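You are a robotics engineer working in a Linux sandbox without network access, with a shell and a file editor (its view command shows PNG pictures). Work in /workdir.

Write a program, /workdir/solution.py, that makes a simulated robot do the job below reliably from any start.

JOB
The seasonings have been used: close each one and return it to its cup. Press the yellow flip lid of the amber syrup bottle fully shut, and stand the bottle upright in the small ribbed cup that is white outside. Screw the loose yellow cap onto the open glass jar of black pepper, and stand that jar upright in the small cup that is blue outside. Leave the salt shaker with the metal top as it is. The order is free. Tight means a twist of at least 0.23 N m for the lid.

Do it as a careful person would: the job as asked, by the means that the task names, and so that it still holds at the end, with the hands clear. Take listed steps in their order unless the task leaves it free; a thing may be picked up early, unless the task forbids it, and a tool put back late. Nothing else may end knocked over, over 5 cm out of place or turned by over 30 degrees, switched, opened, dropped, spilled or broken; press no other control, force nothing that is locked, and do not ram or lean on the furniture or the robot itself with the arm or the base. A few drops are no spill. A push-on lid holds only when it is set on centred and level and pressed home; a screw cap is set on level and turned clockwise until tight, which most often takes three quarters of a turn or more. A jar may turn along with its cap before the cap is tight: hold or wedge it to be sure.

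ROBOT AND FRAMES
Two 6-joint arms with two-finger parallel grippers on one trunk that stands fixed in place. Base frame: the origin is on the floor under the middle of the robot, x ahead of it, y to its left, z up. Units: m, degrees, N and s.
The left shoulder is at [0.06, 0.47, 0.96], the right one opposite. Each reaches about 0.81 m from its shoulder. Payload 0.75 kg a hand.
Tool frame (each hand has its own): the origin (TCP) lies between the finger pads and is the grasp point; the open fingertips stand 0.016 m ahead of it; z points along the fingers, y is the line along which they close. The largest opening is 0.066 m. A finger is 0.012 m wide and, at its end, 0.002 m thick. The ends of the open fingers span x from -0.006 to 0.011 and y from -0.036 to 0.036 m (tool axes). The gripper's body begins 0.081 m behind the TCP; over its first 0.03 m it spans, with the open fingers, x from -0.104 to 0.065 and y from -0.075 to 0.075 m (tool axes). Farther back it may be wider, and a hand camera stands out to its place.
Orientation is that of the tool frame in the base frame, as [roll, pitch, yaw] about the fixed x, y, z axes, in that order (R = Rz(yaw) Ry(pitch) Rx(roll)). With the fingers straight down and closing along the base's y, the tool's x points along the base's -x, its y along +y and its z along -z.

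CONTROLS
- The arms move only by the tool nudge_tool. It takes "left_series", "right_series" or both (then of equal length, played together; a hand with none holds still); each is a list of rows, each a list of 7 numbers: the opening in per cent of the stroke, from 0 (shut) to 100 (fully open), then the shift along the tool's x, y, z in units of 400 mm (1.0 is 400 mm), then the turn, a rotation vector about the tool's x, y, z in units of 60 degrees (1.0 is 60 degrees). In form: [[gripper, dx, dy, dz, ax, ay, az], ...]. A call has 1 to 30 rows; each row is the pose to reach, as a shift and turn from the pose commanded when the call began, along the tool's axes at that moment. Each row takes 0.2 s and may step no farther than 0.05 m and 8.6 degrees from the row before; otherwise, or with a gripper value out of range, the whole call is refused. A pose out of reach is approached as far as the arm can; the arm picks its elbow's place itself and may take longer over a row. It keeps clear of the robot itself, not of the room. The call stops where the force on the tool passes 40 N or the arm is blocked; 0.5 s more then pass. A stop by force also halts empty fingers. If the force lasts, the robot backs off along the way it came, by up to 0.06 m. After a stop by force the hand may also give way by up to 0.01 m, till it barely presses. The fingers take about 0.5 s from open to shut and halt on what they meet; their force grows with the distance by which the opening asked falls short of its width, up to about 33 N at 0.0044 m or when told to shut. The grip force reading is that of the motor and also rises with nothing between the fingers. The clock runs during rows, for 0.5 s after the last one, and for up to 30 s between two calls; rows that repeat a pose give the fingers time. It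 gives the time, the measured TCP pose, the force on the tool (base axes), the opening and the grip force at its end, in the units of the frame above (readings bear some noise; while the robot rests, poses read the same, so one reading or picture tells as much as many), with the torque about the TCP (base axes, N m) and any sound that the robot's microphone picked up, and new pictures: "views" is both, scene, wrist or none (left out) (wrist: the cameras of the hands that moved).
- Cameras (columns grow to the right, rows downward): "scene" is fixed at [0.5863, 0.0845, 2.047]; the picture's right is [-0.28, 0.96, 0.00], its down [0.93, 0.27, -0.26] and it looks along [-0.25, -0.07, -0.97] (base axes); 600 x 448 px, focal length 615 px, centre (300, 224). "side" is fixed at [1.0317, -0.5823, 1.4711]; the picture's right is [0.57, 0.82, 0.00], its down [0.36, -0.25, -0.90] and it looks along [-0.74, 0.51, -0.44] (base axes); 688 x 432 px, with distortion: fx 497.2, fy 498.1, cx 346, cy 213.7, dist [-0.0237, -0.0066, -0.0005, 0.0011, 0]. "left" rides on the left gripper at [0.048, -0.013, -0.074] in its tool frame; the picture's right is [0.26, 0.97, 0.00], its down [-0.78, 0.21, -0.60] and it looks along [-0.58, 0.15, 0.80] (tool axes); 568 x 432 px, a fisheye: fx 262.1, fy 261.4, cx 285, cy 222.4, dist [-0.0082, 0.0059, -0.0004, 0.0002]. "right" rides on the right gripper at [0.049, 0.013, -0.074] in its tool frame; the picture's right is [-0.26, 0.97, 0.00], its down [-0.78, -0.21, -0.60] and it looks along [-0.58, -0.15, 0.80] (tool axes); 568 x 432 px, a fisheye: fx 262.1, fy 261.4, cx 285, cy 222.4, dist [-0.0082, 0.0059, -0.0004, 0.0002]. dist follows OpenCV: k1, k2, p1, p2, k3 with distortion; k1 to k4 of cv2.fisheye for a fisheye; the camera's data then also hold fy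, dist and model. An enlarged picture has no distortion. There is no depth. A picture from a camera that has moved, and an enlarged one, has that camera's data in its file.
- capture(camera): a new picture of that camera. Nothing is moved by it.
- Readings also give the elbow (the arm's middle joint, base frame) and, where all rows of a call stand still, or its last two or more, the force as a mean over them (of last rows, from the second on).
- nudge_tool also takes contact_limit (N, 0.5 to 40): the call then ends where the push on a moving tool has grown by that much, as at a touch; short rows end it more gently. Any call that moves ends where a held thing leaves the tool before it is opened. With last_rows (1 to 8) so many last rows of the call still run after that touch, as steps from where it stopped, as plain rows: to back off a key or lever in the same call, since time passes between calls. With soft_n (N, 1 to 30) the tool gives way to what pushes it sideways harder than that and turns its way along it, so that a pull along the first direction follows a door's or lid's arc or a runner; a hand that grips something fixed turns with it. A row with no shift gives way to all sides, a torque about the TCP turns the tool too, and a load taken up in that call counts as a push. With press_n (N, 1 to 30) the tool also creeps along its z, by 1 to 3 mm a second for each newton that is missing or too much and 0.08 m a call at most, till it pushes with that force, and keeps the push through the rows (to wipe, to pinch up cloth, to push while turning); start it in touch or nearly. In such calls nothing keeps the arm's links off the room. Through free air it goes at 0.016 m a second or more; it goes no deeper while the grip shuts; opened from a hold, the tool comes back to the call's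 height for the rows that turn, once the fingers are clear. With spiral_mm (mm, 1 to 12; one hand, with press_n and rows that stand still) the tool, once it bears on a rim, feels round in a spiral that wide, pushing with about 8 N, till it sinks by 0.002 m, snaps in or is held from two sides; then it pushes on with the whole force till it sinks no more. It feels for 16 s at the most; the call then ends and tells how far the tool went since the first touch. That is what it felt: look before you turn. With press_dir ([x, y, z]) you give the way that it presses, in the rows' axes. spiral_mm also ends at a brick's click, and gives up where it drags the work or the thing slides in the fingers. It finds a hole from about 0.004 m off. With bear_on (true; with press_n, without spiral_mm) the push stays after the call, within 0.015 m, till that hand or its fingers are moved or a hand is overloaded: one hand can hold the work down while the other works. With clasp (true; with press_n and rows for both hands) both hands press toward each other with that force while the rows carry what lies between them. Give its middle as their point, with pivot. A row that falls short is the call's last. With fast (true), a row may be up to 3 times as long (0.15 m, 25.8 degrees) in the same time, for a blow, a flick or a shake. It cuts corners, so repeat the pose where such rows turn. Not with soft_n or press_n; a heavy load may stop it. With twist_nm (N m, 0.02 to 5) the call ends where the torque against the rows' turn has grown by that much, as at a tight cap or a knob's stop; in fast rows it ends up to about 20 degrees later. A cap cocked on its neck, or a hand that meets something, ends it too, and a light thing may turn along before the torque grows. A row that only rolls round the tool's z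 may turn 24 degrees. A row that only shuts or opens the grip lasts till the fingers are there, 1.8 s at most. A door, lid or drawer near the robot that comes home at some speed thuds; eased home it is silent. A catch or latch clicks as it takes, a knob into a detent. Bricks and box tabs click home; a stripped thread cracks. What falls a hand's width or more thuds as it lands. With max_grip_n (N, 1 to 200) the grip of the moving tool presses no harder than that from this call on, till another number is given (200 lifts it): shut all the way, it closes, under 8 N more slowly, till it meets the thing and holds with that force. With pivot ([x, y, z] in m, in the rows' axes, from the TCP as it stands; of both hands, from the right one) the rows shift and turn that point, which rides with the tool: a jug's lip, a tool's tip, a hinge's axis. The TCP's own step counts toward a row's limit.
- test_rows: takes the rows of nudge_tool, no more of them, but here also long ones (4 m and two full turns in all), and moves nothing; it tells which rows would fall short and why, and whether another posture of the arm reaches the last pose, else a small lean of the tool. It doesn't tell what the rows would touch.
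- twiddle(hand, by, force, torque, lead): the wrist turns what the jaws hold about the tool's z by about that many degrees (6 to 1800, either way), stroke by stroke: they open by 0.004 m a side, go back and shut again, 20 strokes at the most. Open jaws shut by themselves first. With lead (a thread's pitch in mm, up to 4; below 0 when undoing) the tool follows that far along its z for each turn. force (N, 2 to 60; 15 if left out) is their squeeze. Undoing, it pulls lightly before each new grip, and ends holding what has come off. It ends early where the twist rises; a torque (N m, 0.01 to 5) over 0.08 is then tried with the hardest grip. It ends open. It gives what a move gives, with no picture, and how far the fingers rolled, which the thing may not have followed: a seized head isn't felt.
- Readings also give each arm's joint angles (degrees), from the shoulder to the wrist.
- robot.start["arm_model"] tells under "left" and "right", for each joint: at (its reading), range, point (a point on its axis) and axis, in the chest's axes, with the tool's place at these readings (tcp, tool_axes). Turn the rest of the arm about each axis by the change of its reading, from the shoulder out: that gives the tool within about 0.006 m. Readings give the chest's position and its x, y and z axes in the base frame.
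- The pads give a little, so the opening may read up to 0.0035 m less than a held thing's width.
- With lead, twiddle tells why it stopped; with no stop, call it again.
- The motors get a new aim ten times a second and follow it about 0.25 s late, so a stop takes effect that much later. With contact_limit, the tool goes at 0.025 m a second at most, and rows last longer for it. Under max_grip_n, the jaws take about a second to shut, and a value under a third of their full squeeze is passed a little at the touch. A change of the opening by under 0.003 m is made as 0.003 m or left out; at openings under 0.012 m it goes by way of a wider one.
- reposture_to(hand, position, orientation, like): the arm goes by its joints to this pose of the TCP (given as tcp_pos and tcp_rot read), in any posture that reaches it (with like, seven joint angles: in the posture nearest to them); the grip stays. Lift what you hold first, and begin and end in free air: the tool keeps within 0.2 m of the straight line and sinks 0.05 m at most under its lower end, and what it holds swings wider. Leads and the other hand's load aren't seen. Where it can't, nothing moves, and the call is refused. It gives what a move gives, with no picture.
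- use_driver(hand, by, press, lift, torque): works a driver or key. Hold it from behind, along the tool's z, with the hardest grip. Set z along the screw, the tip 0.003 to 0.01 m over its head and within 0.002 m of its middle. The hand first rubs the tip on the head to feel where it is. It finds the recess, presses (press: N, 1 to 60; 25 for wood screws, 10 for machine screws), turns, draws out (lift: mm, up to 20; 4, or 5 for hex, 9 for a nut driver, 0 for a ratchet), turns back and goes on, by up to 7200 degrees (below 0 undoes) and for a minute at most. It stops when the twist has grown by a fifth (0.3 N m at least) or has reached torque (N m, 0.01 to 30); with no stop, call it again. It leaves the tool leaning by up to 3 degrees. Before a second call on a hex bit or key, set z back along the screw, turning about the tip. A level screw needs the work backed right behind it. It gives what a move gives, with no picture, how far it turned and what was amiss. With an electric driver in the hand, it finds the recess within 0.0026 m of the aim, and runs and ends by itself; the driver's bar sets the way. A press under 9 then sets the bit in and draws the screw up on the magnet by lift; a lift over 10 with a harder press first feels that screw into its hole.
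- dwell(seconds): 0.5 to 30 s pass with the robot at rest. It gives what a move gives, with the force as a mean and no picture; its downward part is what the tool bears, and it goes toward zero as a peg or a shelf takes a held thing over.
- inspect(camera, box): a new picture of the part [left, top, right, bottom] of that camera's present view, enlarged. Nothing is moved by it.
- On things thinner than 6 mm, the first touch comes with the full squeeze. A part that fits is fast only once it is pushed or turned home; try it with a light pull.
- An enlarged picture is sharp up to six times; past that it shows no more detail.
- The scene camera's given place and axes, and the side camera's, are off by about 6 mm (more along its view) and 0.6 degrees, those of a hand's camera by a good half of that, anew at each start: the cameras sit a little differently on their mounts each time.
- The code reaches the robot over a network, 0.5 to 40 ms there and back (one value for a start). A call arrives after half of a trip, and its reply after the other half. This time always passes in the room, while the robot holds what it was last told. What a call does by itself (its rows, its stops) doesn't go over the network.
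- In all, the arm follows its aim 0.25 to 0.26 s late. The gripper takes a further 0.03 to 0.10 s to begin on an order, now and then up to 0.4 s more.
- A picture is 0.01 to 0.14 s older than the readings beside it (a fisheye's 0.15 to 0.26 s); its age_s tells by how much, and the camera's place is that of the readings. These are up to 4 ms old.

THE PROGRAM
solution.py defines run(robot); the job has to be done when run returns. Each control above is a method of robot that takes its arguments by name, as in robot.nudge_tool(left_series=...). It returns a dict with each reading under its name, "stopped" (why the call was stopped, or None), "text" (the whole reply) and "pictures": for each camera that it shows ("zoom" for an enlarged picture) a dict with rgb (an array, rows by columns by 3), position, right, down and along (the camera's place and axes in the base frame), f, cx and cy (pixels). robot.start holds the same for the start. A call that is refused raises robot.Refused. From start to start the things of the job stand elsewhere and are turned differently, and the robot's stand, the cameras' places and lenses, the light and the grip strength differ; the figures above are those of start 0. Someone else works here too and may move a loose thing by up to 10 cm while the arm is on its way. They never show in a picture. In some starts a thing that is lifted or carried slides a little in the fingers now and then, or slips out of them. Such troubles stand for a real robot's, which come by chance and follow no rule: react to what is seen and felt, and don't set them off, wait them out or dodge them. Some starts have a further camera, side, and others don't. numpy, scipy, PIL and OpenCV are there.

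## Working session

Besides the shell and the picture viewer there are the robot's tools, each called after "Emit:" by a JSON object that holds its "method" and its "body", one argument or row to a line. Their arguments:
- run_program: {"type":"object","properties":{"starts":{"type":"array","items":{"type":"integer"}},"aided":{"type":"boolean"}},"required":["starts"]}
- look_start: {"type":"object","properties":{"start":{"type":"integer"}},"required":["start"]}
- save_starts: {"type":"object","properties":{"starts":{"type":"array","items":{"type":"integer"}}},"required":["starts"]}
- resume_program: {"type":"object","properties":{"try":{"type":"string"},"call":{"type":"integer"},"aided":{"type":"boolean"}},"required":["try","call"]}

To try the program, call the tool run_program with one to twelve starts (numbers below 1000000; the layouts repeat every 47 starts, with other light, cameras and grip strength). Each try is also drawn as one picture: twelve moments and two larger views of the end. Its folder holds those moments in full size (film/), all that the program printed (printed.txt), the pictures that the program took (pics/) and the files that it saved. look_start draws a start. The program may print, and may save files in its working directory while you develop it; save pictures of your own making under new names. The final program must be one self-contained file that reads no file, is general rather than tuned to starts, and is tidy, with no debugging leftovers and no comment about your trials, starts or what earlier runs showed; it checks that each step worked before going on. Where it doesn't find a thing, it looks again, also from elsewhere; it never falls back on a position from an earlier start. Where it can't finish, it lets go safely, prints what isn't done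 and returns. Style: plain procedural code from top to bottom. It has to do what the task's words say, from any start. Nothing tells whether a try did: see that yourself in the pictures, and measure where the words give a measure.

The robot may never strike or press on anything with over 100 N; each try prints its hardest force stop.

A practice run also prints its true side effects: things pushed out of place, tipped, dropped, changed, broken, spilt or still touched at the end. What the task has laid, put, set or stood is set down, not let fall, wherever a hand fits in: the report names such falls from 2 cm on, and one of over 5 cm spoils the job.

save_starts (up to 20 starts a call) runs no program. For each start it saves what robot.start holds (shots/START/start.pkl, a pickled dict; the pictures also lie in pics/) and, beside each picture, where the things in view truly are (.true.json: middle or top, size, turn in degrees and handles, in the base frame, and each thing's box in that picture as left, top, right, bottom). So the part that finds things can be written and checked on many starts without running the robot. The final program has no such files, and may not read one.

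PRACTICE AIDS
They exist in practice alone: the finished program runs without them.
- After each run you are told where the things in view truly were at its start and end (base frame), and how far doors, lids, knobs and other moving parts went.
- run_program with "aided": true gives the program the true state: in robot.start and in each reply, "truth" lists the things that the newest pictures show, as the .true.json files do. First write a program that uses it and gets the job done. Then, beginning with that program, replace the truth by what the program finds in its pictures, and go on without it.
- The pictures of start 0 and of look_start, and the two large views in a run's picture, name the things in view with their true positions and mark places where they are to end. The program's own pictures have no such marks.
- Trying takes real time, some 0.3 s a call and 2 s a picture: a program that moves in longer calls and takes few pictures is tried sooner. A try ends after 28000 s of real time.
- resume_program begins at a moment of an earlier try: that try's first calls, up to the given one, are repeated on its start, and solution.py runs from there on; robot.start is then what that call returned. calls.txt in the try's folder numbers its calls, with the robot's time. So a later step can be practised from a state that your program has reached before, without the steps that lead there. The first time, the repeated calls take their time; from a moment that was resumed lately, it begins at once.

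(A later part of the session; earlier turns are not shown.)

```bash
cd /workdir; cat src/a_model.py src/b_vision.py
```

```text
"""Shut the syrup bottle, cap the pepper jar, and stand each in its cup.

One Kalman filter holds the poses of the things together with the errors of the arms and cameras;
it is fed with the outlines of the things in every picture. The arms are steered in the true poses
that the filter gives, and every step is checked in a picture or by feel before the next begins.
"""
import cv2
import numpy as np
from scipy.ndimage import maximum_filter1d
from scipy.spatial.transform import Rotation

DEG = np.pi / 180
UP = np.array([0.0, 0.0, 1.0])
SIDE = {'left': 1, 'right': -1}
OTHER = {'left': 'right', 'right': 'left'}
COUNTER = 0.915
STROKE = 0.066

world = {}


# ---------------------------------------------------------------- geometry

def turn(axis, angle):
    """Rotation about the x, y or z axis (0, 1, 2)."""
    matrix = np.eye(3)
    i, j = (axis + 1) % 3, (axis + 2) % 3
    matrix[i, i] = matrix[j, j] = np.cos(angle)
    matrix[j, i] = np.sin(angle)
    matrix[i, j] = -matrix[j, i]
    return matrix


def frame(position=(0, 0, 0), rotation=None):
    pose = np.eye(4)
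    pose[:3, 3] = position
    if rotation is not None:
        pose[:3, :3] = rotation
    return pose


def twist(vector):
    """The pose given by a shift and a rotation vector."""
    return frame(vector[:3], cv2.Rodrigues(np.array(vector[3:], float))[0])


def untwist(pose):
    return np.r_[pose[:3, 3], Rotation.from_matrix(pose[:3, :3]).as_rotvec()]


def inverse(pose):
    return frame(-pose[:3, :3].T @ pose[:3, 3], pose[:3, :3].T)


def apply(pose, points):
    return np.asarray(points) @ pose[:3, :3].T + pose[:3, 3]


def shifted(pose, shift):
    return frame(pose[:3, 3] + shift, pose[:3, :3])


def unit(vectors):
    return vectors / (np.linalg.norm(vectors, axis=-1, keepdims=True) + 1e-12)


def apart(one, other):
    """The level distance between two places."""
    return np.hypot(one[0] - other[0], one[1] - other[1])


def wrap(angle):
    return (angle + np.pi) % (2 * np.pi) - np.pi


def ramp(value, zero, one):
    return np.clip((value - zero) / (one - zero), 0, 1)


# ---------------------------------------------------------------- shapes

def rings(*sections, centre=(0, 0)):
    """Points of a convex solid from sections (height, radius[, other radius, squareness]) in mm."""
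    angle = np.arange(40) * np.pi / 20
    round_ = np.c_[np.cos(angle), np.sin(angle)]
    points = []
    for height, radius, *rest in sections:
        other, squareness = rest or (radius, 2)
        flat = np.sign(round_) * abs(round_) ** (2 / squareness) * (radius, other) + centre
        points.append(np.c_[flat, np.full(len(flat), height)])
    return np.vstack(points) / 1000


def finger(sign, opening, sections):
    """Points of a finger piece in the tool's frame from sections (z, x from, x to, y from, y to) in mm."""
    corners = np.array([(x, sign * y, z) for z, *span in sections for x in span[:2] for y in span[2:]]) / 1000
    return corners + (0, sign * opening / 2, 0)


FINGER = ((16.8, -1.7, 8.2, 0.1, 1.6), (-30, -17.1, 18.5, 3.9, 3.9), (-30, -14, 17.5, 22.4, 22.4))
FINGER_ROOT = ((-22, -17, 22, 2, 22), (-36, -25, 32, 0, 32), (-62, -27, 28, 0, 42))
CUP = [rings((0, 41.4), (3, 42.8), (38, 44), (43, 44.8), (45, 44.5), (46, 43)), rings((44.8, 40.8))]
HINGE = np.array([0, 0.019, 0.167])
RIM, SEAT, CUP_FLOOR = 0.1, 0.089, 0.008
YELLOW_TOP = {'bottle': 0.163, 'jar': 0.098}
CUP_OF = {'bottle': 'white cup', 'jar': 'blue cup'}

# The convex parts of each thing; a single ring is the inner edge of a mouth.
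PARTS = {
    'bottle': [rings((0, 32, 19, 2.6), (5, 36, 23, 2.6), (100, 36, 23, 2.6), (109, 34, 22, 2.6), (152, 15.3)),
               rings((153, 19), (165, 19))],
    'lid': [rings((0, 19), (8, 19), (9.5, 17.5), centre=(0, -19.5))],
    'blue cup': CUP,
    'cap': [rings((0, 19.2), (16, 19.1), (17.8, 17.9))],
    'jar': [rings((0.5, 19.3), (3, 21), (70, 21), (78, 18)), rings((80, 17), (99.7, 17))],
    'white cup': CUP,
    'shaker': [rings((0, 19), (4, 21), (62, 17.5), (76, 16.3), (84, 11), (88, 3))],
}

# Points of each thing that show a colour, with the shares of that colour that count for nothing and in full.
LOOKS = {
    'bottle': [('amber', rings((10, 24, 13, 2), (95, 24, 13, 2), (125, 14))[::8], 0.35, 0.75)],
    'lid': [('yellow', rings((5, 11), centre=(0, -19.5))[::4], 0.3, 0.8)],
    'blue cup': [('blue', rings((30, 44))[::2], 0.05, 0.22)],
    'cap': [('yellow', rings((10, 12))[::4], 0.4, 0.85)],
    'jar': [('dark', rings((62, 10), (68, 6))[::5], 0.25, 0.7)],
    'white cup': [('white', rings((30, 43))[::2], 0.6, 0.9)],
    'shaker': [('white', rings((15, 10), (35, 9))[::5], 0.4, 0.8), ('dark', rings((78, 4), (76, 9))[::5], 0.0, 0.2)],
}
# The score from which a thing counts as seen, and how far its outline may be off its model (mm).
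CONVINCING = {'bottle': 0.4, 'lid': 0.35, 'cap': 0.5, 'blue cup': 0.45, 'white cup': 0.4, 'jar': 0.28, 'shaker': 0.28}
ROUGHNESS = {'bottle': 0.8, 'lid': 0.5, 'cap': 0.25, 'blue cup': 0.4, 'white cup': 0.4, 'jar': 0.7, 'shaker': 1.0}


# ---------------------------------------------------------------- arms

SIGNS = {hand: np.array([-side, 1, 1, -side, 1, -side]) for hand, side in SIDE.items()}
UPPER_ARM = np.array([0.06, 0, 0.3])
FOREARM, WRIST = 0.3, 0.2
LIMITS = np.array([[-170, -100, 16, -170, -101, -172], [170, 67, 174, 170, 122, 172]]) * DEG


def shoulder(hand):
    return np.array([0.06, 0.47 * SIDE[hand], 0.96])


def forward(hand, joints):
    """The tool's pose at these six joint angles."""
    waist = turn(2, joints[0])
    forearm = waist @ turn(1, joints[1] + joints[2])
    tool = forearm @ turn(2, joints[3]) @ turn(1, joints[4]) @ turn(2, joints[5])
    wrist = shoulder(hand) + waist @ turn(1, joints[1]) @ UPPER_ARM + FOREARM * forearm[:, 2]
    return frame(wrist + WRIST * tool[:, 2], tool)


def backward(hand, pose, near=np.zeros(6)):
    """The joint angles for a tool pose, with the wrist nearest to the given ones; None out of reach."""
    wrist = pose[:3, 3] - WRIST * pose[:3, 2] - shoulder(hand)
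    upper, offset = np.linalg.norm(UPPER_ARM), np.arctan2(UPPER_ARM[0], UPPER_ARM[2])
    cosine = (wrist @ wrist - upper ** 2 - FOREARM ** 2) / (2 * upper * FOREARM)
    if abs(cosine) > 1:
        return None
    elbow = np.arccos(cosine)
    lean = np.arctan2(np.hypot(*wrist[:2]), wrist[2]) - np.arctan2(FOREARM * np.sin(elbow), upper + FOREARM * cosine)
    waist = np.arctan2(wrist[1], wrist[0])
    rest = (turn(2, waist) @ turn(1, lean + elbow)).T @ pose[:3, :3]
    roll = near[3] + wrap(2 * (np.arctan2(rest[1, 2], rest[0, 2]) - near[3])) / 2
    rest = turn(2, -roll) @ rest
    spin = near[5] + wrap(np.arctan2(rest[1, 0], rest[1, 1]) - near[5])
    return np.array([waist, lean - offset, elbow + offset, roll, np.arctan2(rest[0, 2], rest[2, 2]), spin])


def read_pose(reading, hand):
    return frame(reading[hand + '_tcp_pos'], Rotation.from_euler('xyz', reading[hand + '_tcp_rot'], degrees=True).as_matrix())


def read_joints(reading, hand):
    return np.delete(reading[hand + '_joint angles'], 2) * DEG * SIGNS[hand]


def hand_balls():
    """Balls (x, y, z, radius, share of the opening in y) that cover a hand, in its tool frame."""
    finger = [(0, 3, 11, 6), (0, 6, 0, 10), (0, 9, -14, 15), (-9, 14, -34, 19), (12, 14, -34, 19), (0, 22, -56, 27)]
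    body = [(0, -52, -80, 27), (0, -18, -80, 27), (0, 18, -80, 27), (0, 52, -80, 27), (48, -8, -76, 18), (48, 8, -76, 18),
            (-82, 0, -110, 30), (-45, 0, -112, 24), (-12, 0, -115, 36), (-8, 0, -155, 38), (0, 0, -200, 40)]
    balls = [(x, sign * y, z, r, sign * 500) for x, y, z, r in finger for sign in (1, -1)]
    return np.array(balls + [(*ball, 0) for ball in body]) / 1000


HAND_BALLS = hand_balls()


def arm_balls(hand, joints, opening):
    """Centres and radii of balls that cover the hand and its arm at these true joint angles."""
    centres = apply(forward(hand, joints), HAND_BALLS[:, :3] + np.outer(HAND_BALLS[:, 4] * opening, (0, 1, 0)))
    elbow = shoulder(hand) + turn(2, joints[0]) @ turn(1, joints[1]) @ UPPER_ARM
    links = np.r_[np.linspace(centres[-1], elbow, 7)[1:], np.linspace(elbow, shoulder(hand), 5)[1:]]
    return apply(foot(hand), np.r_[centres, links]), np.r_[HAND_BALLS[:, 3], np.full(len(links), 0.042)]


# ---------------------------------------------------------------- the filter's state

def spread(metres, degrees):
    return np.r_[np.broadcast_to(metres, 3), np.broadcast_to(degrees, 3) * DEG]


# Blocks of six numbers each: the errors of cameras and arms, and the poses of the things.
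ERRORS = {
    'scene': spread((0.007, 0.007, 0.014), 0.8), 'shot': spread(0.0006, 0.12),
    'left': spread(0.003, 0.35), 'left joints': np.array([1.5, 1.2, 1.2, 3.5, 2.5, 3.5]) * DEG, 'left foot': spread(0.007, 0.1),
    'right': spread(0.003, 0.35), 'right joints': np.array([1.5, 1.2, 1.2, 3.5, 2.5, 3.5]) * DEG, 'right foot': spread(0.007, 0.1),
}
BLOCK = {name: slice(6 * i, 6 * i + 6) for i, name in enumerate([*ERRORS, *PARTS])}


def begin(robot):
    start = robot.start
    world.update(robot=robot, reading=start, things={}, mount={}, done=set(), lost=set(), edge=0.26,
                 x=np.zeros(6 * len(BLOCK)), P=np.eye(6 * len(BLOCK)),
                 grip={hand: 100 for hand in SIDE}, slack={hand: -LAG for hand in SIDE})
    for name, sigma in ERRORS.items():
        reset_block(name, sigma)
    for hand in SIDE:
        world['mount'][hand] = inverse(read_pose(start, hand)) @ camera_frame(start['pictures'][hand])


def reset_block(name, sigma):
    block = BLOCK[name]
    world['x'][block] = 0
    world['P'][block, :] = 0
    world['P'][:, block] = 0
    world['P'][block, block] = np.diag(np.square(sigma) + 1e-12)


def loosen(name, sigma):
    world['P'][BLOCK[name], BLOCK[name]] += np.diag(np.square(sigma))


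def constrain(residual, sigma):
    """Update the filter with the knowledge that a function of its state is zero, give or take sigma."""
    x, covariance = world['x'], world['P']
    error = residual(x)
    rows = np.array([residual(x + 1e-6 * axis) - error for axis in np.eye(len(x))]).T / 1e-6
    gain = covariance @ rows.T @ np.linalg.inv(rows @ covariance @ rows.T + np.diag(np.square(sigma)))
    world['x'], world['P'] = x - gain @ error, covariance - gain @ rows @ covariance


def put_thing(name, pose, sigma, parent=None):
    """Enter a thing at a pose: in the room, or relative to the hand or thing that carries it."""
    world['things'][name] = {'base': pose, 'parent': parent}
    reset_block(name, sigma)


def width_of(hand):
    return world['reading'][hand + '_gripper_width']


def arm_state(hand):
    return read_pose(world['reading'], hand), read_joints(world['reading'], hand), width_of(hand)


def foot(hand, x=None):
    """How an arm as a whole stands off its drawn place."""
    x = world['x'] if x is None else x
    return frame(shoulder(hand)) @ twist(x[BLOCK[hand + ' foot']]) @ frame(-shoulder(hand))


def pose_of(name, x=None, arms=None):
    """The true pose of a thing or of a hand's tool."""
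    x = world['x'] if x is None else x
    if name in SIDE:
        pose, joints, _ = arms[name] if arms else arm_state(name)
        return foot(name, x) @ forward(name, joints + x[BLOCK[name + ' joints']]) @ inverse(forward(name, joints)) @ pose
    thing = world['things'][name]
    pose = thing['base'] @ twist(x[BLOCK[name]])
    return pose_of(thing['parent'], x, arms) @ pose if thing['parent'] else pose


def place_of(name):
    return pose_of(name)[:3, 3]


def lean_of(name):
    return np.arccos(min(pose_of(name)[2, 2], 1))


def lineage(name):
    """The thing and all that carry it."""
    parent = world['things'][name]['parent'] if name in world['things'] else None
    return [name] + (lineage(parent) if parent else [])


def riders(name):
    """The thing or hand's load and all that it carries."""
    return [other for other in world['things'] if name in lineage(other)]


# ---------------------------------------------------------------- pictures

def camera_frame(picture):
    axes = np.c_[picture['right'], picture['down'], picture['along']]
    return frame(picture['position'], Rotation.from_matrix(axes).as_matrix())


def camera_pose(view, x):
    name = view['camera']
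    given = pose_of(name, x, view['arms']) @ twist(x[BLOCK['shot']]) @ world['mount'][name] if name in SIDE else view['frame']
    return given @ twist(x[BLOCK[name]])


def pixels(view, points):
    """Where points given in the camera's axes fall in the picture."""
    k = view.get('dist')
    if view.get('model') == 'fisheye':
        off = np.hypot(points[..., 0], points[..., 1]) + 1e-9
        angle = np.arctan2(off, points[..., 2])
        square = np.minimum(angle * angle, 3)
        scale = angle * (1 + square * (k[0] + square * (k[1] + square * (k[2] + square * k[3])))) / off
        u, v = points[..., 0] * scale, points[..., 1] * scale
    else:
        depth = np.maximum(points[..., 2], 1e-3)
        u, v = points[..., 0] / depth, points[..., 1] / depth
        if k is not None:
            square = np.minimum(u * u + v * v, 2)
            scale = 1 + square * (k[0] + square * (k[1] + square * k[4]))
            u, v = (u * scale + 2 * k[2] * u * v + k[3] * (square + 2 * u * u),
                    v * scale + 2 * k[3] * u * v + k[2] * (square + 2 * v * v))
    return np.stack([view['cx'] + view['f'] * u, view['cy'] + view.get('fy', view['f']) * v], -1)


def make_view(camera, picture):
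    """A picture with its edges, its colours and the arms' state when it was taken."""
    view = dict(picture, camera=camera, frame=camera_frame(picture), arms={hand: arm_state(hand) for hand in SIDE})
    if camera in SIDE and picture.get('model') == 'fisheye':
        view['arms'][camera] = (view['frame'] @ inverse(world['mount'][camera]), *view['arms'][camera][1:])
    image = cv2.GaussianBlur(picture['rgb'].astype(np.float32) / 255, (0, 0), 0.7)
    grey = image[::4, ::4].reshape(-1, 3)
    grey = grey[grey.min(1) >= 0.75 * grey.max(1)]
    white = np.median(grey[grey.sum(1) >= np.percentile(grey.sum(1), 75)], axis=0) + 1e-3
    image = np.clip(image / white * 0.85, 0, 1).astype(np.float32)
    lab = cv2.cvtColor(image, cv2.COLOR_RGB2Lab) * np.float32([0.8, 1.2, 1.2])
    view['slopes'] = cv2.Sobel(lab, cv2.CV_32F, 1, 0) / 8, cv2.Sobel(lab, cv2.CV_32F, 0, 1) / 8
    xx, xy, yy = (np.einsum('ijk,ijk->ij', view['slopes'][a], view['slopes'][b]) for a, b in ((0, 0), (0, 1), (1, 1)))
    strength = np.sqrt(np.hypot(xx - yy, 2 * xy))
    strength = strength ** 2 / (strength ** 2 + 1.0 ** 2)
    direction = np.arctan2(2 * xy, xx - yy)
    layers = [strength * ramp(np.cos(direction - k * np.pi / 8), 0.6, 0.95) for k in range(16)]
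    view['edges'] = np.stack([cv2.GaussianBlur(layer.astype(np.float32), (0, 0), 0.8) for layer in layers])
    hue, saturation, value = cv2.split(cv2.cvtColor(image, cv2.COLOR_RGB2HSV))
    strong = ramp(saturation, 0.2, 0.45) * ramp(value, 0.15, 0.3) * ramp(hue, 75, 65)
    view['amber'], view['yellow'] = strong * ramp(hue, 18, 26), strong * ramp(hue, 35, 41)
< truncated lines 352-455 >
    borders = [outline(view, points, count) for points in solids]
    places = [pixels(view, border) for border in borders]
    whole = [i for i, points in enumerate(solids) if len(points) != 40]
    marks = []
    for i, (border, place) in enumerate(zip(borders, places)):
        keep = np.ones(len(border), bool)
        for j in whole:
            if j != i and i in whole and np.linalg.norm(solids[j].mean(0)) < np.linalg.norm(solids[i].mean(0)) + 0.01:
                polygon = np.float32(places[j])
                keep &= np.array([cv2.pointPolygonTest(polygon, point, True) < -1.5 for point in place.tolist()])
        marks.append((border[keep], normals_of(place)[keep], np.full(keep.sum(), i)))
    return [np.concatenate(column) for column in zip(*marks)]


def marks_of(view, x, name):
    """The marks of a thing, or of the tips of a hand's fingers."""
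    if name in PARTS:
        return solid_marks(view, solids_of(view, x, name))
    pose = relative(view, x, name)
    marks = solid_marks(view, [apply(pose, finger(sign, view['arms'][name][2], FINGER)) for sign in (1, -1)], 160)
    keep = apply(inverse(pose), marks[0])[:, 2] > -0.008
    return [column[keep] for column in marks]


def pixel_slopes(view, points):
    """How points move in the picture as they shift and turn in the camera's axes: N x 2 x 6."""
    here = pixels(view, points)
    steps = [points + 1e-6 * axis for axis in np.eye(3)] + [points + 1e-6 * np.cross(axis, points) for axis in np.eye(3)]
    return np.stack([(pixels(view, step) - here) / 1e-6 for step in steps], 2)


def match(view, looks, pose, marks, depth, slopes, steps):
    """For each step along the slopes: how well the picture shows the marks there, and the share that is in sight."""
    points, normals, _ = marks
    distances = np.linalg.norm(points, axis=1)
    moves = (np.float32(steps) @ np.float32(slopes.reshape(-1, steps.shape[1]).T)).reshape(len(steps), -1, 2)
    moved = np.float32(pixels(view, points)) + moves
    seen = (sample(depth, moved) > distances) & (points[:, 2] > 0.1 * distances)
    layer = np.rint(np.arctan2(normals[:, 1], normals[:, 0]) * 16 / np.pi).astype(int) % 16
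    score = (sample(view['edges'], moved, layer) * seen).sum(1) / np.maximum(seen.sum(1), 0.4 * len(points))
    for colour, probes, low, high in looks:
        probes = apply(pose, probes)
        moved = np.float32(pixels(view, probes)) + moves.mean(1, keepdims=True)
        free = sample(depth, moved) > np.linalg.norm(probes, axis=1)
        score = score * ramp(((sample(view[colour], moved) * free).sum(1) + (low + high) / 2) / (free.sum(1) + 1), low, high)
    return score, seen.mean(1)


def search(view, name, x, covariance, coloured=True):
    """Seek a thing as far off as the filter allows: its score, its share in sight, and the filter with it found."""
    marks = marks_of(view, x, name)
    depth = hiding(view, x, name)
    if len(marks[0]) < 12 or unit(marks[0])[:, 2].mean() < 0.35:
        return 0, 0, x, covariance
    change = sensitivity(view, x, name)
    values, vectors = np.linalg.eigh(covariance)
    root = vectors * np.sqrt(np.maximum(values, 0))
    slopes = pixel_slopes(view, marks[0])
    across = np.einsum('na,nak->nk', marks[1], slopes) @ change @ root / np.sqrt(len(slopes))
    sizes, modes = np.linalg.svd(across, full_matrices=False)[1:]
    modes = root @ modes[:4].T
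    slopes = slopes @ change @ modes
    looks, pose = LOOKS[name] if coloured else (), relative(view, x, name)
    in_sight = match(view, looks, pose, marks, depth, slopes, np.zeros((1, 4)))[1][0]
    if in_sight < 0.25:
        return 0, in_sight, x, covariance
    centre, spans = np.zeros(4), np.minimum(3.5 * sizes[:4], 80)
    for limits in ((40, 40, 1, 0), (5, 5, 5, 2), (2, 2, 2, 2)):
        counts = np.minimum(np.ceil(spans / 1.0 - 0.3), limits).astype(int)
        pitch = spans / np.maximum(counts, 1) * (counts > 0)
        steps = centre + np.stack(np.meshgrid(*[np.arange(-n, n + 1) for n in counts]), -1).reshape(-1, 4) * pitch / sizes[:4]
        scores, shares = match(view, looks, pose, marks, depth, slopes, steps)
        best = np.argmax(scores * np.exp(-0.012 * np.sum(steps ** 2, 1)))
        centre = steps[best]
        spans = np.where(counts > 0, pitch * np.where(counts > 2, 2.0, 1.0), spans)
    known = sizes[:4] ** 2 / (sizes[:4] ** 2 + 0.7 ** 2)
    return scores[best], min(in_sight, shares[best]), x + modes @ centre, covariance - modes * known @ modes.T


def edge_offsets(view, places, normals):
    """The strength of edges across the outline at small offsets from it, peaks only."""
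    offsets = np.arange(-4, 4.01, 0.25)
    probe = np.float32(places[:, None] + offsets[:, None] * normals[:, None])
    u, v = (cv2.remap(slope, probe[..., 0], probe[..., 1], cv2.INTER_CUBIC) for slope in view['slopes'])
    nu, nv = normals[:, 0, None, None], normals[:, 1, None, None]
    strength = np.maximum(np.linalg.norm(u * nu + v * nv, axis=2) - np.linalg.norm(u * nv - v * nu, axis=2), 0)
    strength[:, 1:-1] *= (strength[:, 1:-1] >= strength[:, :-2]) & (strength[:, 1:-1] > strength[:, 2:])
    strength[:, [0, -1]] = 0
    return offsets, strength ** 2 / (strength ** 2 + 1.5 ** 2) * strength ** 0.3


def refine(view, names, x):
    """Update the filter with the outlines of these things, beginning at the state x."""
    changes = {name: sensitivity(view, x, name) for name in names}
    depths = {name: hiding(view, x, name) for name in names}
    for width in (1.8, 1.3, 1.0, 0.8, 0.8):
        information, pull = np.zeros_like(world['P']), np.zeros_like(x)
        for name in names:
            points, normals, _ = marks_of(view, x, name)
            places, distances = pixels(view, points), np.linalg.norm(points, axis=1)
            scale = view['f'] / distances.mean() / 1000
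            offsets, strength = edge_offsets(view, places, normals)
            strength *= np.exp(-0.5 * (offsets / (width * max(1, 0.5 * scale))) ** 2) * (sample(depths[name], places) > distances)[:, None]
            total = strength.sum(1)
            blur = np.hypot(0.4, ROUGHNESS.get(name, 0.1) * scale)
            weights = np.diag(total / (total + 0.3) * 24 / len(points) / (1.5 * blur) ** 2)
            angles = np.arctan2(normals[:, 1], normals[:, 0])
            shared = blur * np.c_[0.8 * np.ones(len(points)), 0.5 * normals, 0.7 * np.cos(2 * angles), 0.7 * np.sin(2 * angles)]
            weighted = weights @ shared
            weights -= weighted @ np.linalg.solve(np.eye(5) + shared.T @ weighted, weighted.T)
            rows = np.einsum('na,nak->nk', normals, pixel_slopes(view, points)) @ changes[name]
            information += rows.T @ weights @ rows
            pull += rows.T @ weights @ ((strength @ offsets) / (total + 1e-9))
        covariance = np.linalg.solve(np.eye(len(x)) + world['P'] @ information, world['P'])
        x = world['x'] + covariance @ (pull + information @ (x - world['x']))
    world['x'], world['P'] = x, (covariance + covariance.T) / 2


def scan(view, name, solids, depth, spot, span, *looks):
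    """The best score and pose of solids that stand on the bare counter near a spot."""
    to_camera = inverse(camera_pose(view, world['x']))
    middle = apply(to_camera @ spot, solids[0].mean(0))
    if unit(middle)[2] < 0.45 or not 0.09 < np.linalg.norm(middle) < 0.003 * view['f'] or sample(view['rim'], pixels(view, middle)):
        return 0, spot
    marks = solid_marks(view, [apply(to_camera @ spot, points) for points in solids], 36)
    slopes = pixel_slopes(view, marks[0])[:, :, :3] @ to_camera[:3, :2]
    counts = np.minimum(np.ceil(span * np.linalg.norm(slopes.mean(0), axis=0) / 1.3), 12).astype(int)
    steps = np.stack(np.meshgrid(*[np.linspace(-span, span, 2 * n + 1) for n in counts]), -1).reshape(-1, 2)
    ground = ('white', rings((0, 1000 * BULK[name][0][0] + 10))[::3], 0.15, 0.35)
    scores, shares = match(view, [*LOOKS[name], *looks, ground], to_camera @ spot, marks, depth, slopes, steps)
    scores *= ramp(shares, 0.3, 0.7)
    return scores.max(), shifted(spot, (*steps[scores.argmax()], 0))


def lid_pose(opening):
    return frame(HINGE, turn(0, -opening))


def expected_lid():
    return lid_pose(0 if 'lid' in world['done'] else 80 * DEG)


def candidates(view, name, around):
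    """The likeliest poses of a thing on the counter, all over it or around a place."""
    depth = hiding(view, world['x'], name)
    spots = [frame((x, y, COUNTER)) for x in np.arange(0.26, 0.75, 0.04) for y in np.arange(-0.68, 0.7, 0.04)
             if around is None or np.hypot(x - around[0], y - around[1]) < 0.15]
    shapes = [[points @ turn(2, yaw) for points in PARTS[name]] for yaw in np.arange(3 if name == 'bottle' else 1) * 60 * DEG]
    hits = sorted((scan(view, name, solids, depth, spot, 0.02) for spot in spots for solids in shapes), key=lambda hit: -hit[0])
    taken = [(place_of(other)[:2], 0.75 * (BULK[name][0][0] + BULK[other][0][0])) for other in world['things']
             if other in BULK and name not in lineage(other) and other not in view['missed']]
    poses = []
    for score, pose in hits:
        if score > 0.4 * CONVINCING[name] and len(poses) < 2 and all(np.linalg.norm(pose[:2, 3] - place) > gap for place, gap in taken):
            taken.append((pose[:2, 3], 0.03))
            if name == 'bottle':
                lid = apply(expected_lid(), PARTS['lid'][0])
                turned = [pose @ frame(rotation=turn(2, yaw)) for yaw in np.arange(36) * 10 * DEG]
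                pose = max((scan(view, name, PARTS[name] + [lid], depth, spot, 0.008) for spot in turned), key=lambda hit: hit[0])[1]
            poses.append(pose)
    return poses


def heel_of(name):
    """The point of its bottom edge on which a fallen thing rests."""
    return np.array([0, PARTS[name][0][:, 1].min(), 0])


def fallen_candidates(view, name):
    """The likeliest poses of a closed thing that has fallen: lying on the counter, or standing or leaning in its cup."""
    heel, top, depth = heel_of(name), YELLOW_TOP[name] * UP, hiding(view, world['x'], name)
    grid = np.stack(np.meshgrid(np.arange(world['edge'], 0.74, 0.004), np.arange(-0.7, 0.7, 0.004), COUNTER - heel[1]), -1)[:, :, 0]
    points = apply(inverse(camera_pose(view, world['x'])), grid)
    places = pixels(view, points)
    shown = cv2.blur(sample(view['yellow'], places) * (sample(depth, places) > np.linalg.norm(points, axis=2)), (5, 5))
    peaks = (shown > 0.4) & (shown == cv2.dilate(shown, np.ones((9, 9))))
    spots = [frame(point) @ frame(rotation=turn(2, yaw) @ turn(0, 90 * DEG)) @ frame(-top)
             for point in grid[peaks][np.argsort(-shown[peaks])[:12]] for yaw in np.arange(45) * 8 * DEG]
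    if CUP_OF[name] in world['things']:
        floor = place_of(CUP_OF[name]) + CUP_FLOOR * UP
        for yaw in np.arange(24) * 15 * DEG:
            spots.append(frame(floor, turn(2, yaw)))
            spots += [frame(floor, turn(2, yaw)) @ frame((0, 0.038 * np.tan(lean) - 0.041, 0), turn(0, lean)) @ frame(-heel)
                      for lean in np.array([18, 30, 42, 54]) * DEG]
    solids = PARTS[name] + [PARTS['cap'][0] + SEAT * UP] * (name == 'jar')
    yellow = ('yellow', rings((0, 10))[::4] * (1, 1, 0) + top, 0.3, 0.7)
    hits = sorted((scan(view, name, solids, depth, spot, 0.016, yellow) for spot in spots), key=lambda hit: -hit[0])
    return [pose for score, pose in hits[:3] if score > 0.4 * CONVINCING[name]]


def stand(name, pose, doubt=0.008):
    """Enter a thing as resting at about this pose, with what sits on it."""
    upward = pose[2, :3] ** 2
    put_thing(name, pose, spread(0.0002 + doubt * (1 - upward), 0.1 + 1000 * doubt * upward * (1, 1, name == 'bottle')))
    if name == 'jar' and 'cap on' in world['done'] and 'cap' not in world['things']:
        put_thing('cap', frame(SEAT * UP), spread((0.0005, 0.0005, 0.002), 1), 'jar')


def detect(views, name, around=None):
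    """Seek a thing in these pictures and enter it where they agree that it is; tell whether they do."""
    before = dict(world['things']), world['x'].copy(), world['P'].copy()
    best = 0.06, None, None
    fallen = name in world['lost'] and (name == 'bottle' or name == 'jar' and 'cap on' in world['done'])
    trials = [(view, pose) for view in views for pose in candidates(view, name, around) + (fallen_candidates(view, name) if fallen else [])]
    for view, pose in trials:
        stand(name, pose)
        results = [(CONVINCING[part], *search(each, part, world['x'], world['P'])[:2])
                   for each in views for part in riders(name) if part != 'lid']
        votes = sum((score - convincing - 0.05) * ramp(share, 0.45, 0.85) for convincing, score, share in results)
        if votes > best[0]:
            best = votes, view, pose
    world['things'], world['x'], world['P'] = before
    _, view, pose = best
    if view is None:
        return False
    stand(name, pose)
    x = search(view, 'cap' if 'cap' in riders(name) else name, world['x'], world['P'])[2]
    loosen(name, spread(0.1 * (pose[2, :3] ** 2 < 0.01), 0))
    if name == 'bottle' and 'lid' not in world['things']:
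        put_thing('lid', expected_lid(), spread(0.0002, (4, 0.1, 0.1)), 'bottle')
    refine(view, riders(name), x)
    return True


def telling(name):
    """Whether a known thing's colour shows from wherever it is seen; that of a cup or of a held jar does not."""
    return name in ('bottle', 'lid', 'cap') or name in ('jar', 'shaker') and not world['things'][name]['parent']


def track(view, names):
    """Seek the things one after the other; give the scores of those found, those missed, and the state."""
    x, covariance, found, missed = world['x'], world['P'], {}, []
    for name in names:
        score, share, *filtered = search(view, name, x, covariance, coloured=telling(name))
        if score > CONVINCING.get(name, 0.5):
            found[name] = score * share
            x, covariance = filtered
        elif share > 0.6:
            missed.append(name)
    return found, missed, x


def take_up(view):
    """Make ready to match things in this picture."""
    reset_block('shot', ERRORS['shot'])
    view['robot'] = robot_depth(view, world['x'])
    return view


def observe(view):
    """Update the filter with the known things in a picture; a scene picture that misses most of them tells nothing."""
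    take_up(view)
    names, tries = [name for name in PARTS if name in world['things']], []
    for first in range(max(len(names), 1)):
        tries.append(track(view, [view['camera']] * (view['camera'] in SIDE) + names[first:] + names[:first]))
        if not tries[-1][1]:
            break
    view['found'], view['missed'], x = max(tries, key=lambda result: sum(result[0].values()))
    if view['camera'] == 'scene' and len(view['missed']) >= len(view['found']):
        view['found'], view['missed'], x = {}, [], world['x']
    refine(view, list(view['found']), x)
    view['robot'] = robot_depth(view, world['x'])
    return view
```

```bash
cd /workdir; sed -n 45,165p src/b_vision.py
```

```text
    image = np.clip(image / white * 0.85, 0, 1).astype(np.float32)
    lab = cv2.cvtColor(image, cv2.COLOR_RGB2Lab) * np.float32([0.8, 1.2, 1.2])
    view['slopes'] = cv2.Sobel(lab, cv2.CV_32F, 1, 0) / 8, cv2.Sobel(lab, cv2.CV_32F, 0, 1) / 8
    xx, xy, yy = (np.einsum('ijk,ijk->ij', view['slopes'][a], view['slopes'][b]) for a, b in ((0, 0), (0, 1), (1, 1)))
    strength = np.sqrt(np.hypot(xx - yy, 2 * xy))
    strength = strength ** 2 / (strength ** 2 + 1.0 ** 2)
    direction = np.arctan2(2 * xy, xx - yy)
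    layers = [strength * ramp(np.cos(direction - k * np.pi / 8), 0.6, 0.95) for k in range(16)]
    view['edges'] = np.stack([cv2.GaussianBlur(layer.astype(np.float32), (0, 0), 0.8) for layer in layers])
    hue, saturation, value = cv2.split(cv2.cvtColor(image, cv2.COLOR_RGB2HSV))
    strong = ramp(saturation, 0.2, 0.45) * ramp(value, 0.15, 0.3) * ramp(hue, 75, 65)
    view['amber'], view['yellow'] = strong * ramp(hue, 18, 26), strong * ramp(hue, 35, 41)
    view['blue'] = cv2.dilate(ramp(abs(hue - 222), 35, 22) * ramp(saturation, 0.1, 0.28) * ramp(value, 0.1, 0.2), np.ones((3, 3)))
    view['dark'] = ramp(value, 0.6, 0.35) * (1 - view['blue'] * ramp(saturation, 0.3, 0.5))
    view['white'] = ramp(value, 0.3, 0.5) * ramp(saturation, 0.35, 0.2) * (1 - view['blue'])
    view['rim'] = np.ones(value.shape, bool)
    rows, columns = np.indices(value.shape)
    inner = (slice(3, -3), slice(3, -3))
    view['rim'][inner] = (np.hypot(columns - view['cx'], rows - view['cy']) > 1.1 * view['f'])[inner] & (view.get('model') == 'fisheye')
    return view


def sample(image, places, *layer):
    column = np.clip(np.rint(places[..., 0]).astype(np.int32), 0, image.shape[-1] - 1)
    row = np.clip(np.rint(places[..., 1]).astype(np.int32), 0, image.shape[-2] - 1)
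    return image[(*layer, row, column)]


def outline(view, points, count=None):
    """Points spread along the outline of a convex solid that is given in the camera's axes."""
    axis = unit(points.mean(0))
    across = unit(np.cross(axis, (0.6, 0.8, 0.01)))
    flat = points @ np.c_[across, np.cross(axis, across)] / np.maximum(points @ axis, 1e-3)[:, None]
    hull = cv2.convexHull(np.float32(flat * 1000), returnPoints=False)[:, 0]
    hull = np.r_[hull, hull[0]]
    length = np.r_[0, np.cumsum(np.linalg.norm(np.diff(flat[hull], axis=0), axis=1))]
    count = count or int(np.clip(length[-1] * view['f'] / 3, 24, 120))
    stops = (np.arange(count) + 0.5) * length[-1] / count
    return np.stack([np.interp(stops, length, points[hull, i]) for i in range(3)], 1)


def normals_of(places):
    along = unit(np.roll(places, -1, 0) - np.roll(places, 1, 0))
    normals = np.c_[along[:, 1], -along[:, 0]]
    return normals * np.sign(np.sum(normals * (places - places.mean(0))))


def cover(view, depth, points, margin):
    """Enter a solid, given in the camera's axes, into a map of the nearest distances."""
    if unit(points)[:, 2].max() > 0.3 and unit(points.mean(0))[2] > 0:
        mask = np.zeros(depth.shape, np.uint8)
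        border = np.int32(np.clip(np.rint(pixels(view, outline(view, points, 60))), -9999, 9999))
        cv2.fillPoly(mask, [border], 1)
        cv2.polylines(mask, [border], True, 1, margin)
        np.minimum(depth, np.linalg.norm(points.mean(0)) - 0.01, out=depth, where=mask > 0)


def robot_depth(view, x):
    """How far from the camera the robot hides what lies behind it, pixel by pixel."""
    depth = np.where(view['rim'], 0, 9).astype(np.float32)
    to_camera = inverse(camera_pose(view, x))
    for hand, (_, joints, opening) in view['arms'].items():
        tool = to_camera @ pose_of(hand, x, view['arms'])
        for sign in (1, -1):
            for sections in (FINGER, FINGER_ROOT):
                cover(view, depth, apply(tool, finger(sign, opening, sections)), 7)
        if hand != view['camera']:
            centres, radii = arm_balls(hand, joints + x[BLOCK[hand + ' joints']], opening)
            centres = apply(to_camera, centres)
            for centre, place, radius in list(zip(centres, pixels(view, centres), radii))[10:]:
                distance = np.linalg.norm(centre)
                if centre[2] > 0.3 * distance:
                    mask = cv2.circle(np.zeros(depth.shape, np.uint8), np.int32(place), int(view['f'] * radius / distance + 3), 1, -1)
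                    np.minimum(depth, distance - radius, out=depth, where=mask > 0)
    return depth


def hiding(view, x, name):
    """The nearest distances of all that may hide this thing, or this hand's fingers."""
    depth = np.where(view['rim'], 0, 9).astype(np.float32) if name in SIDE else view['robot'].copy()
    for other in world['things']:
        if other != name:
            for points in solids_of(view, x, other)[:1 if name == 'cap' and other in lineage(name) else None]:
                cover(view, depth, points, 3)
    return depth


# ---------------------------------------------------------------- matching outlines

def relative(view, x, name):
    return inverse(camera_pose(view, x)) @ pose_of(name, x, view['arms'])


def solids_of(view, x, name):
    pose = relative(view, x, name)
    return [apply(pose, points) for points in PARTS[name]]


def sensitivity(view, x, name):
    """How a thing shifts and turns in the camera's axes with each number of the state."""
    blocks = {view['camera'], 'shot'}
    for link in lineage(name) + [view['camera']] * (view['camera'] in SIDE):
        blocks |= {link + ' joints', link + ' foot'} if link in SIDE else {link}
    undo = inverse(relative(view, x, name))
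    change = np.zeros((6, len(x)))
    for block in blocks:
        for i in range(BLOCK[block].start, BLOCK[block].stop):
            moved = x.copy()
            moved[i] += 1e-6
            step = relative(view, moved, name) @ undo
            change[:, i] = np.r_[step[:3, 3], step[2, 1], step[0, 2], step[1, 0]] / 1e-6
    return change


def solid_marks(view, solids, count=None):
    """The outline points of solids that the others leave free, their normals in the picture, and their solids."""
    borders = [outline(view, points, count) for points in solids]
    places = [pixels(view, border) for border in borders]
    whole = [i for i, points in enumerate(solids) if len(points) != 40]
    marks = []
    for i, (border, place) in enumerate(zip(borders, places)):
```

```bash
cd /workdir; cat src/c_motion.py
```

```text
# ---------------------------------------------------------------- keeping clear

# Each thing as upright cylinders (radius, top), and as balls (height, radius) when it is carried.
BULK = {'bottle': ((0.037, 0.115), (0.028, 0.14), (0.02, 0.178)), 'blue cup': ((0.045, 0.046),), 'white cup': ((0.045, 0.046),),
        'cap': ((0.02, 0.018),), 'jar': ((0.022, 0.1),), 'shaker': ((0.022, 0.09),)}


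def cylinders(hand, spare):
    """The things that this hand does not carry, as rows of x, y, radius and top."""
    rows = [(0.0, 0.0, 0.04, 2.0)]
    for name in world['things']:
        if name not in spare and lineage(name)[-1] != hand:
            pose = pose_of(name)
            if name == 'lid':
                points = apply(pose, PARTS[name][0])
                rows.append((*points.mean(0)[:2], 0.02, points[:, 2].max() + 0.003))
                continue
            lying = np.sin(lean_of(name))
            for radius, top in BULK[name]:
                along = apply(pose, np.outer(np.linspace(top, 0, 1 + int(4.5 * lying)), UP))
                rows += [(x, y, radius, z + lying * radius) for x, y, z in along]
    return np.array(rows)


def discs_of(name, pose):
    """A thing at this pose as level discs: rows of x, y, z and radius."""
    heights = [0] + [top for _, top in BULK[name]]
    return np.array([(*apply(pose, (0, 0, height)), radius) for (radius, _), height in zip(BULK[name], heights)])


def load_of(hand):
    """What a hand carries, as discs in its tool frame."""
    names = [name for name in world['things'] if name in BULK and lineage(name)[-1] == hand]
    return np.vstack([np.zeros((0, 4))] + [discs_of(name, inverse(pose_of(hand)) @ pose_of(name)) for name in names])


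def surroundings(hand, spare=(), alone=False):
    """All that a moving hand has to keep clear of; alone, the other arm is taken to be out of the way."""
    other = OTHER[hand]
    centres, radii = arm_balls(other, true_joints(other), width_of(other))
    return {'cylinders': cylinders(hand, spare), 'other': (centres + (0, 0, 9 * alone), radii), 'load': load_of(hand),
            'opening': width_of(hand), 'elbow': 65 * DEG}


def clearance(hand, joints, around, low=False):
    """The least gap of an arm and its load to their surroundings; low, fingers and load may near the counter."""
    centres, radii = arm_balls(hand, joints, around['opening'])
    x, y, radius, top = around['cylinders'].T
    beside = np.hypot(centres[:, :1] - x, centres[:, 1:2] - y) - radius
    floor = COUNTER + np.interp(centres[:, 0] + radii, (0.15, 0.22, 0.7, 0.74), (-0.08, 0, 0, 0.08))
    gaps = [np.min(np.hypot(np.maximum(beside, 0), np.maximum(centres[:, 2:] - top, 0)) - radii[:, None]),
            np.min((centres[:, 2] - radii - floor)[6 * low:])]
    if len(around['load']):
        discs, reach = apply(foot(hand) @ forward(hand, joints), around['load'][:, :3]), around['load'][:, 3]
        beside = np.hypot(discs[:, :1] - x, discs[:, 1:2] - y) - radius - reach[:, None]
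        gaps += [np.maximum(beside, discs[:, 2:] - top).min(), discs[:, 2].min() - COUNTER + low]
        centres, radii = np.r_[centres, discs], np.r_[radii, reach]
    others, sizes = around['other']
    return min(*gaps, np.min(np.linalg.norm(centres[:, None] - others, axis=2) - radii[:, None] - sizes))


def strain(hand, poses, around):
    """How ill these poses suit an arm; infinite if it cannot take them.

    It counts if the arm is cramped, if its wrist is straight, and if it is stretched so far that the friction
    of its joints would read like a collision.
    """
    path = [np.zeros(6)]
    for pose in poses:
        path.append(joints_for(hand, pose, path[-1], 3 * DEG))
        if path[-1] is None:
            return np.inf
    path = np.array(path[1:])
    gap = min(clearance(hand, joints, around, low=True) for joints in path)
    if gap < 0.004 or np.ptp(path[:, 3]) > 70 * DEG or abs(path[:, 3]).max() > 140 * DEG:
        return np.inf
    return (3 * ramp(gap, 0.03, 0.004) ** 2 + (max(around['elbow'] - path[:, 2].min(), 0) / (13 * DEG)) ** 2
            + 3 * ramp(abs(path[:, 4]).min(), 25 * DEG, 0) ** 2 + abs(path[:, 3]).max() / 3)


# ---------------------------------------------------------------- moving

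# A joint at rest trails its aim by LAG, give or take BAND in the way that it last went.
PAD = np.array([0.003, 0, 0.007])
LAG = np.array([0, -0.9, 0.05, 0, -0.1, 0]) * DEG
BAND = np.array([0.1, 0.85, 0.38, 0.12, 0.13, 0.08]) * DEG
HOME = np.array([0, -20, 90, 0, 95, 0]) * DEG


class Trouble(Exception):
    """A step did not go as it should."""


def hand_pose(position, heading, tilt, roll=0):
    """A tool pose with the fingers tilted from straight down toward the heading."""
    return frame(position, turn(2, heading) @ turn(1, -tilt) @ np.diag([-1.0, 1, -1]) @ turn(2, roll))


def bearing(hand, position):
    offset = position[:2] - shoulder(hand)[:2]
    return np.arctan2(offset[1], offset[0])


def true_joints(hand):
    pose, joints, _ = arm_state(hand)
    exact = backward(hand, pose, joints)
    exact = exact if exact is not None and abs(exact - joints).max() < 1.5 * DEG else joints
    return exact + world['x'][BLOCK[hand + ' joints']]


def joints_for(hand, pose, near=np.zeros(6), margin=0):
    """The true joint angles for a true tool pose; None if the arm cannot get there."""
    joints = backward(hand, inverse(foot(hand)) @ pose, near)
    if joints is None:
        return None
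    read = joints - world['x'][BLOCK[hand + ' joints']]
    return joints if np.all((LIMITS[0] + margin < read) & (read < LIMITS[1] - margin)) else None


def between(start, end, step):
    """Poses along the straight way from one pose to another."""
    spin = Rotation.from_matrix(start[:3, :3].T @ end[:3, :3]).as_rotvec()
    shift = end[:3, 3] - start[:3, 3]
    count = int(max(np.linalg.norm(shift), 0.12 * np.linalg.norm(spin)) / step + 1)
    return [shifted(start @ twist((0, 0, 0, *spin * k / count)), shift * k / count) for k in range(1, count + 1)]


def call(control, **arguments):
    reply = getattr(world['robot'], control)(**arguments)
    world['reading'] = reply
    return reply


def nudge(hand, rows, **options):
    """Play rows of shifts and turns; a stop is a trouble unless the options ask for one."""
    series = [[float(world['grip'][hand]), *(row[:3] / 0.4).tolist(), *(row[3:] / (60 * DEG)).tolist()] for row in rows]
    reply = call('nudge_tool', **{hand + '_series': series}, **options)
    if reply['stopped'] or 'press_n' in options:
        world['slack'][hand] = -LAG
    if reply['stopped'] and not options:
        raise Trouble(f"the {hand} arm was stopped: {reply['stopped']}")
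    return reply


def play(hand, path, rest=1, bearing_down=0):
    """Take the arm through these true joint angles, taking up the slack of each joint that turns round."""
    offsets, heard = world['x'][BLOCK[hand + ' joints']], ''
    while path:
        last = true_joints(hand) - offsets
        origin = previous = forward(hand, last + LAG + world['slack'][hand])
        rows, slack = [], BAND * (0, bearing_down, 0, 0, 0, 0)
        while path and len(rows) < 24:
            joints, path = path[0] - offsets, path[1:]
            moving = abs(joints - last) > 0.08 * DEG
            slack = np.where(moving, np.sign(joints - last) * BAND, slack)
            last = np.where(moving, joints, last)
            aim = forward(hand, last + LAG + slack)
            step = untwist(inverse(previous) @ aim)
            count = int(max(np.linalg.norm(step.reshape(2, 3), axis=1) / (0.045, 8 * DEG))) + 1
            rows += [untwist(inverse(origin) @ previous @ twist(step * k / count)) for k in range(1, count + 1)]
            previous = aim
        heard += nudge(hand, rows + rows[-1:] * min(rest * (not path), 30 - len(rows)))['text']
        world['slack'][hand] = np.clip(slack + last + offsets - true_joints(hand), -BAND, BAND)
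    return heard


def glide(hand, *poses, step=0.008, rest=1):
    """Move the tool in straight lines through these poses."""
    path, start = [true_joints(hand)], pose_of(hand)
    for end in poses:
        for pose in between(start, end, step):
            path.append(joints_for(hand, pose, path[-1], -2 * DEG))
            if path[-1] is None:
                raise Trouble(f'the {hand} arm does not reach')
        start = end
    return play(hand, path[1:], rest)


def settle(hand, pose, within, tries=8):
    """Creep to a pose, sparing the joints that stick most; tell whether the tool, or its load's foot, got this near."""
    point = np.r_[load_of(hand)[:, :3], [PAD]][0]

    def miss(joints):
        tool = foot(hand) @ forward(hand, joints)
        shift, spin = apply(tool, point) - apply(pose, point), untwist(tool @ inverse(pose))[3:]
        return np.r_[shift * (1, 1, 0.5), spin * (0.045, 0.045, 0.02)]

    for _ in range(tries):
        joints = true_joints(hand)
        error = miss(joints)
        if np.linalg.norm(error) < within:
            break
        slopes = np.array([miss(joints + 1e-6 * axis) - error for axis in np.eye(6)]).T / 1e-6
        for free in ((1, 0, 0, 1, 1, 1), (1, 0, 1, 1, 1, 1)):
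            step = -np.linalg.lstsq(np.r_[slopes * free, 0.004 * np.eye(6)], np.r_[error, np.zeros(6)], rcond=None)[0]
            if np.linalg.norm(error + slopes @ step) < 0.6 * within and abs(step).max() < 3 * DEG:
                play(hand, [joints + step], rest=2)
                break
        else:
            glide(hand, pose, rest=2)
    return np.linalg.norm(miss(true_joints(hand))) < within


def joint_steps(start, end, step):
    count = int(np.max(abs(end - start) * (0.6, 0.6, 0.5, 0.25, 0.25, 0.22)) / step + 1)
    return list(np.linspace(start, end, count + 1)[1:])


def partway(hand, start, end, share, level, shift=0):
    """Joint angles part of the way between two others; level, the tool goes straight and turns about the vertical."""
    joints = start + (end - start) * share
    pose = foot(hand) @ forward(hand, joints)
    if level:
        straight = foot(hand) @ ((1 - share) * forward(hand, start) + share * forward(hand, end))
        righting = Rotation.align_vectors(UP, pose[:3, :3] @ straight[2, :3])[0].as_matrix()
        pose = frame(straight[:3, 3], righting @ pose[:3, :3])
    return joints_for(hand, shifted(pose, shift), joints, -2 * DEG)


def detours(loaded):
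    """Ways to try, as stops given by their share of the way and their shift: small ones first, for a load low ones."""
    chance = np.random.default_rng(0)
    yield []
    for high in (not loaded, True):
        for wide in np.linspace(0.03, 0.25, 150):
            for shares in ((0.5,), (0.15, 0.85)):
                yield [(share, wide * chance.uniform((-1, -1, 0), (1, 1, high))) for share in shares]
            yield [(share, wide * high * chance.uniform() * UP) for share in (0, 1)]


def route(hand, goal, gap):
    """Joint angles along a clear way to the goal, on which a load stays upright and, if it can, low."""
    around, start = surroundings(hand), true_joints(hand)
    tightest = min(clearance(hand, start, around), clearance(hand, goal, around))
    gap = min(gap, tightest - 0.2 * abs(tightest))
    loaded, elbow = len(around['load']) > 0, min(start[2], goal[2], 80 * DEG) - 3 * DEG
    for detour in detours(loaded):
        elbow -= 0.04 * DEG
        stops = [partway(hand, start, goal, share, loaded, shift) for share, shift in detour]
        if any(stop is None for stop in stops):
            continue
        path = [start]
        for joints in (partway(hand, a, b, share, loaded) for a, b in zip([start] + stops, stops + [goal])
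                       for share in np.linspace(0, 1, len(joint_steps(a, b, 0.022)) + 1)[1:]):
            if joints is None or joints[2] < elbow or abs(joints - path[-1]).max() > 20 * DEG or clearance(hand, joints, around) < gap:
                break
            path.append(joints)
        else:
            return path[1:]
    raise Trouble(f'no clear way for the {hand} arm')


def travel(hand, goal, gap=0.025):
    """Go to a pose, or to joint angles, by a clear way."""
    if goal.ndim == 2:
        goal = joints_for(hand, goal)
    if goal is None:
        raise Trouble(f'the {hand} arm does not reach')
    if abs(goal - true_joints(hand)).max() > 2.5 * DEG or goal is not HOME:
        play(hand, route(hand, goal, gap))


def press(hand, force, rows=6, roll=0, **options):
    """Let the tool sink straight down until it presses with this force, rolling it clockwise if asked."""
    rows = np.outer(np.arange(1, rows + 1) / rows, (0, 0, 0, 0, 0, roll))
    return nudge(hand, rows, press_n=force, press_dir=(-pose_of(hand)[2, :3]).tolist(), **options)


def set_grip(hand, width, rest=2, bearing_down=0):
    """Open or shut the fingers to this width while the arm stays put; give the width that they come to."""
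    world['grip'][hand] = np.clip(100 * width / STROKE, 0, 100)
    play(hand, [true_joints(hand)], rest, bearing_down)
    return width_of(hand)


def limit_grip(hand, force):
    nudge(hand, [np.zeros(6)], max_grip_n=force)


def shoot(camera):
    return make_view(camera, world['robot'].capture(camera=camera)['pictures'][camera])


def look(camera, view=None):
    """Update the filter with a new picture and give what it shows; what is not in its place is sought around it."""
    if camera in SIDE:
        loosen(camera + ' joints', np.full(6, 0.06 * DEG))
    view = observe(view or shoot(camera))
    for name in view['missed']:
        if name in BULK and not world['things'][name]['parent'] and detect([view], name, place_of(name)):
            view['found'][name] = 1
    return view['found']
```

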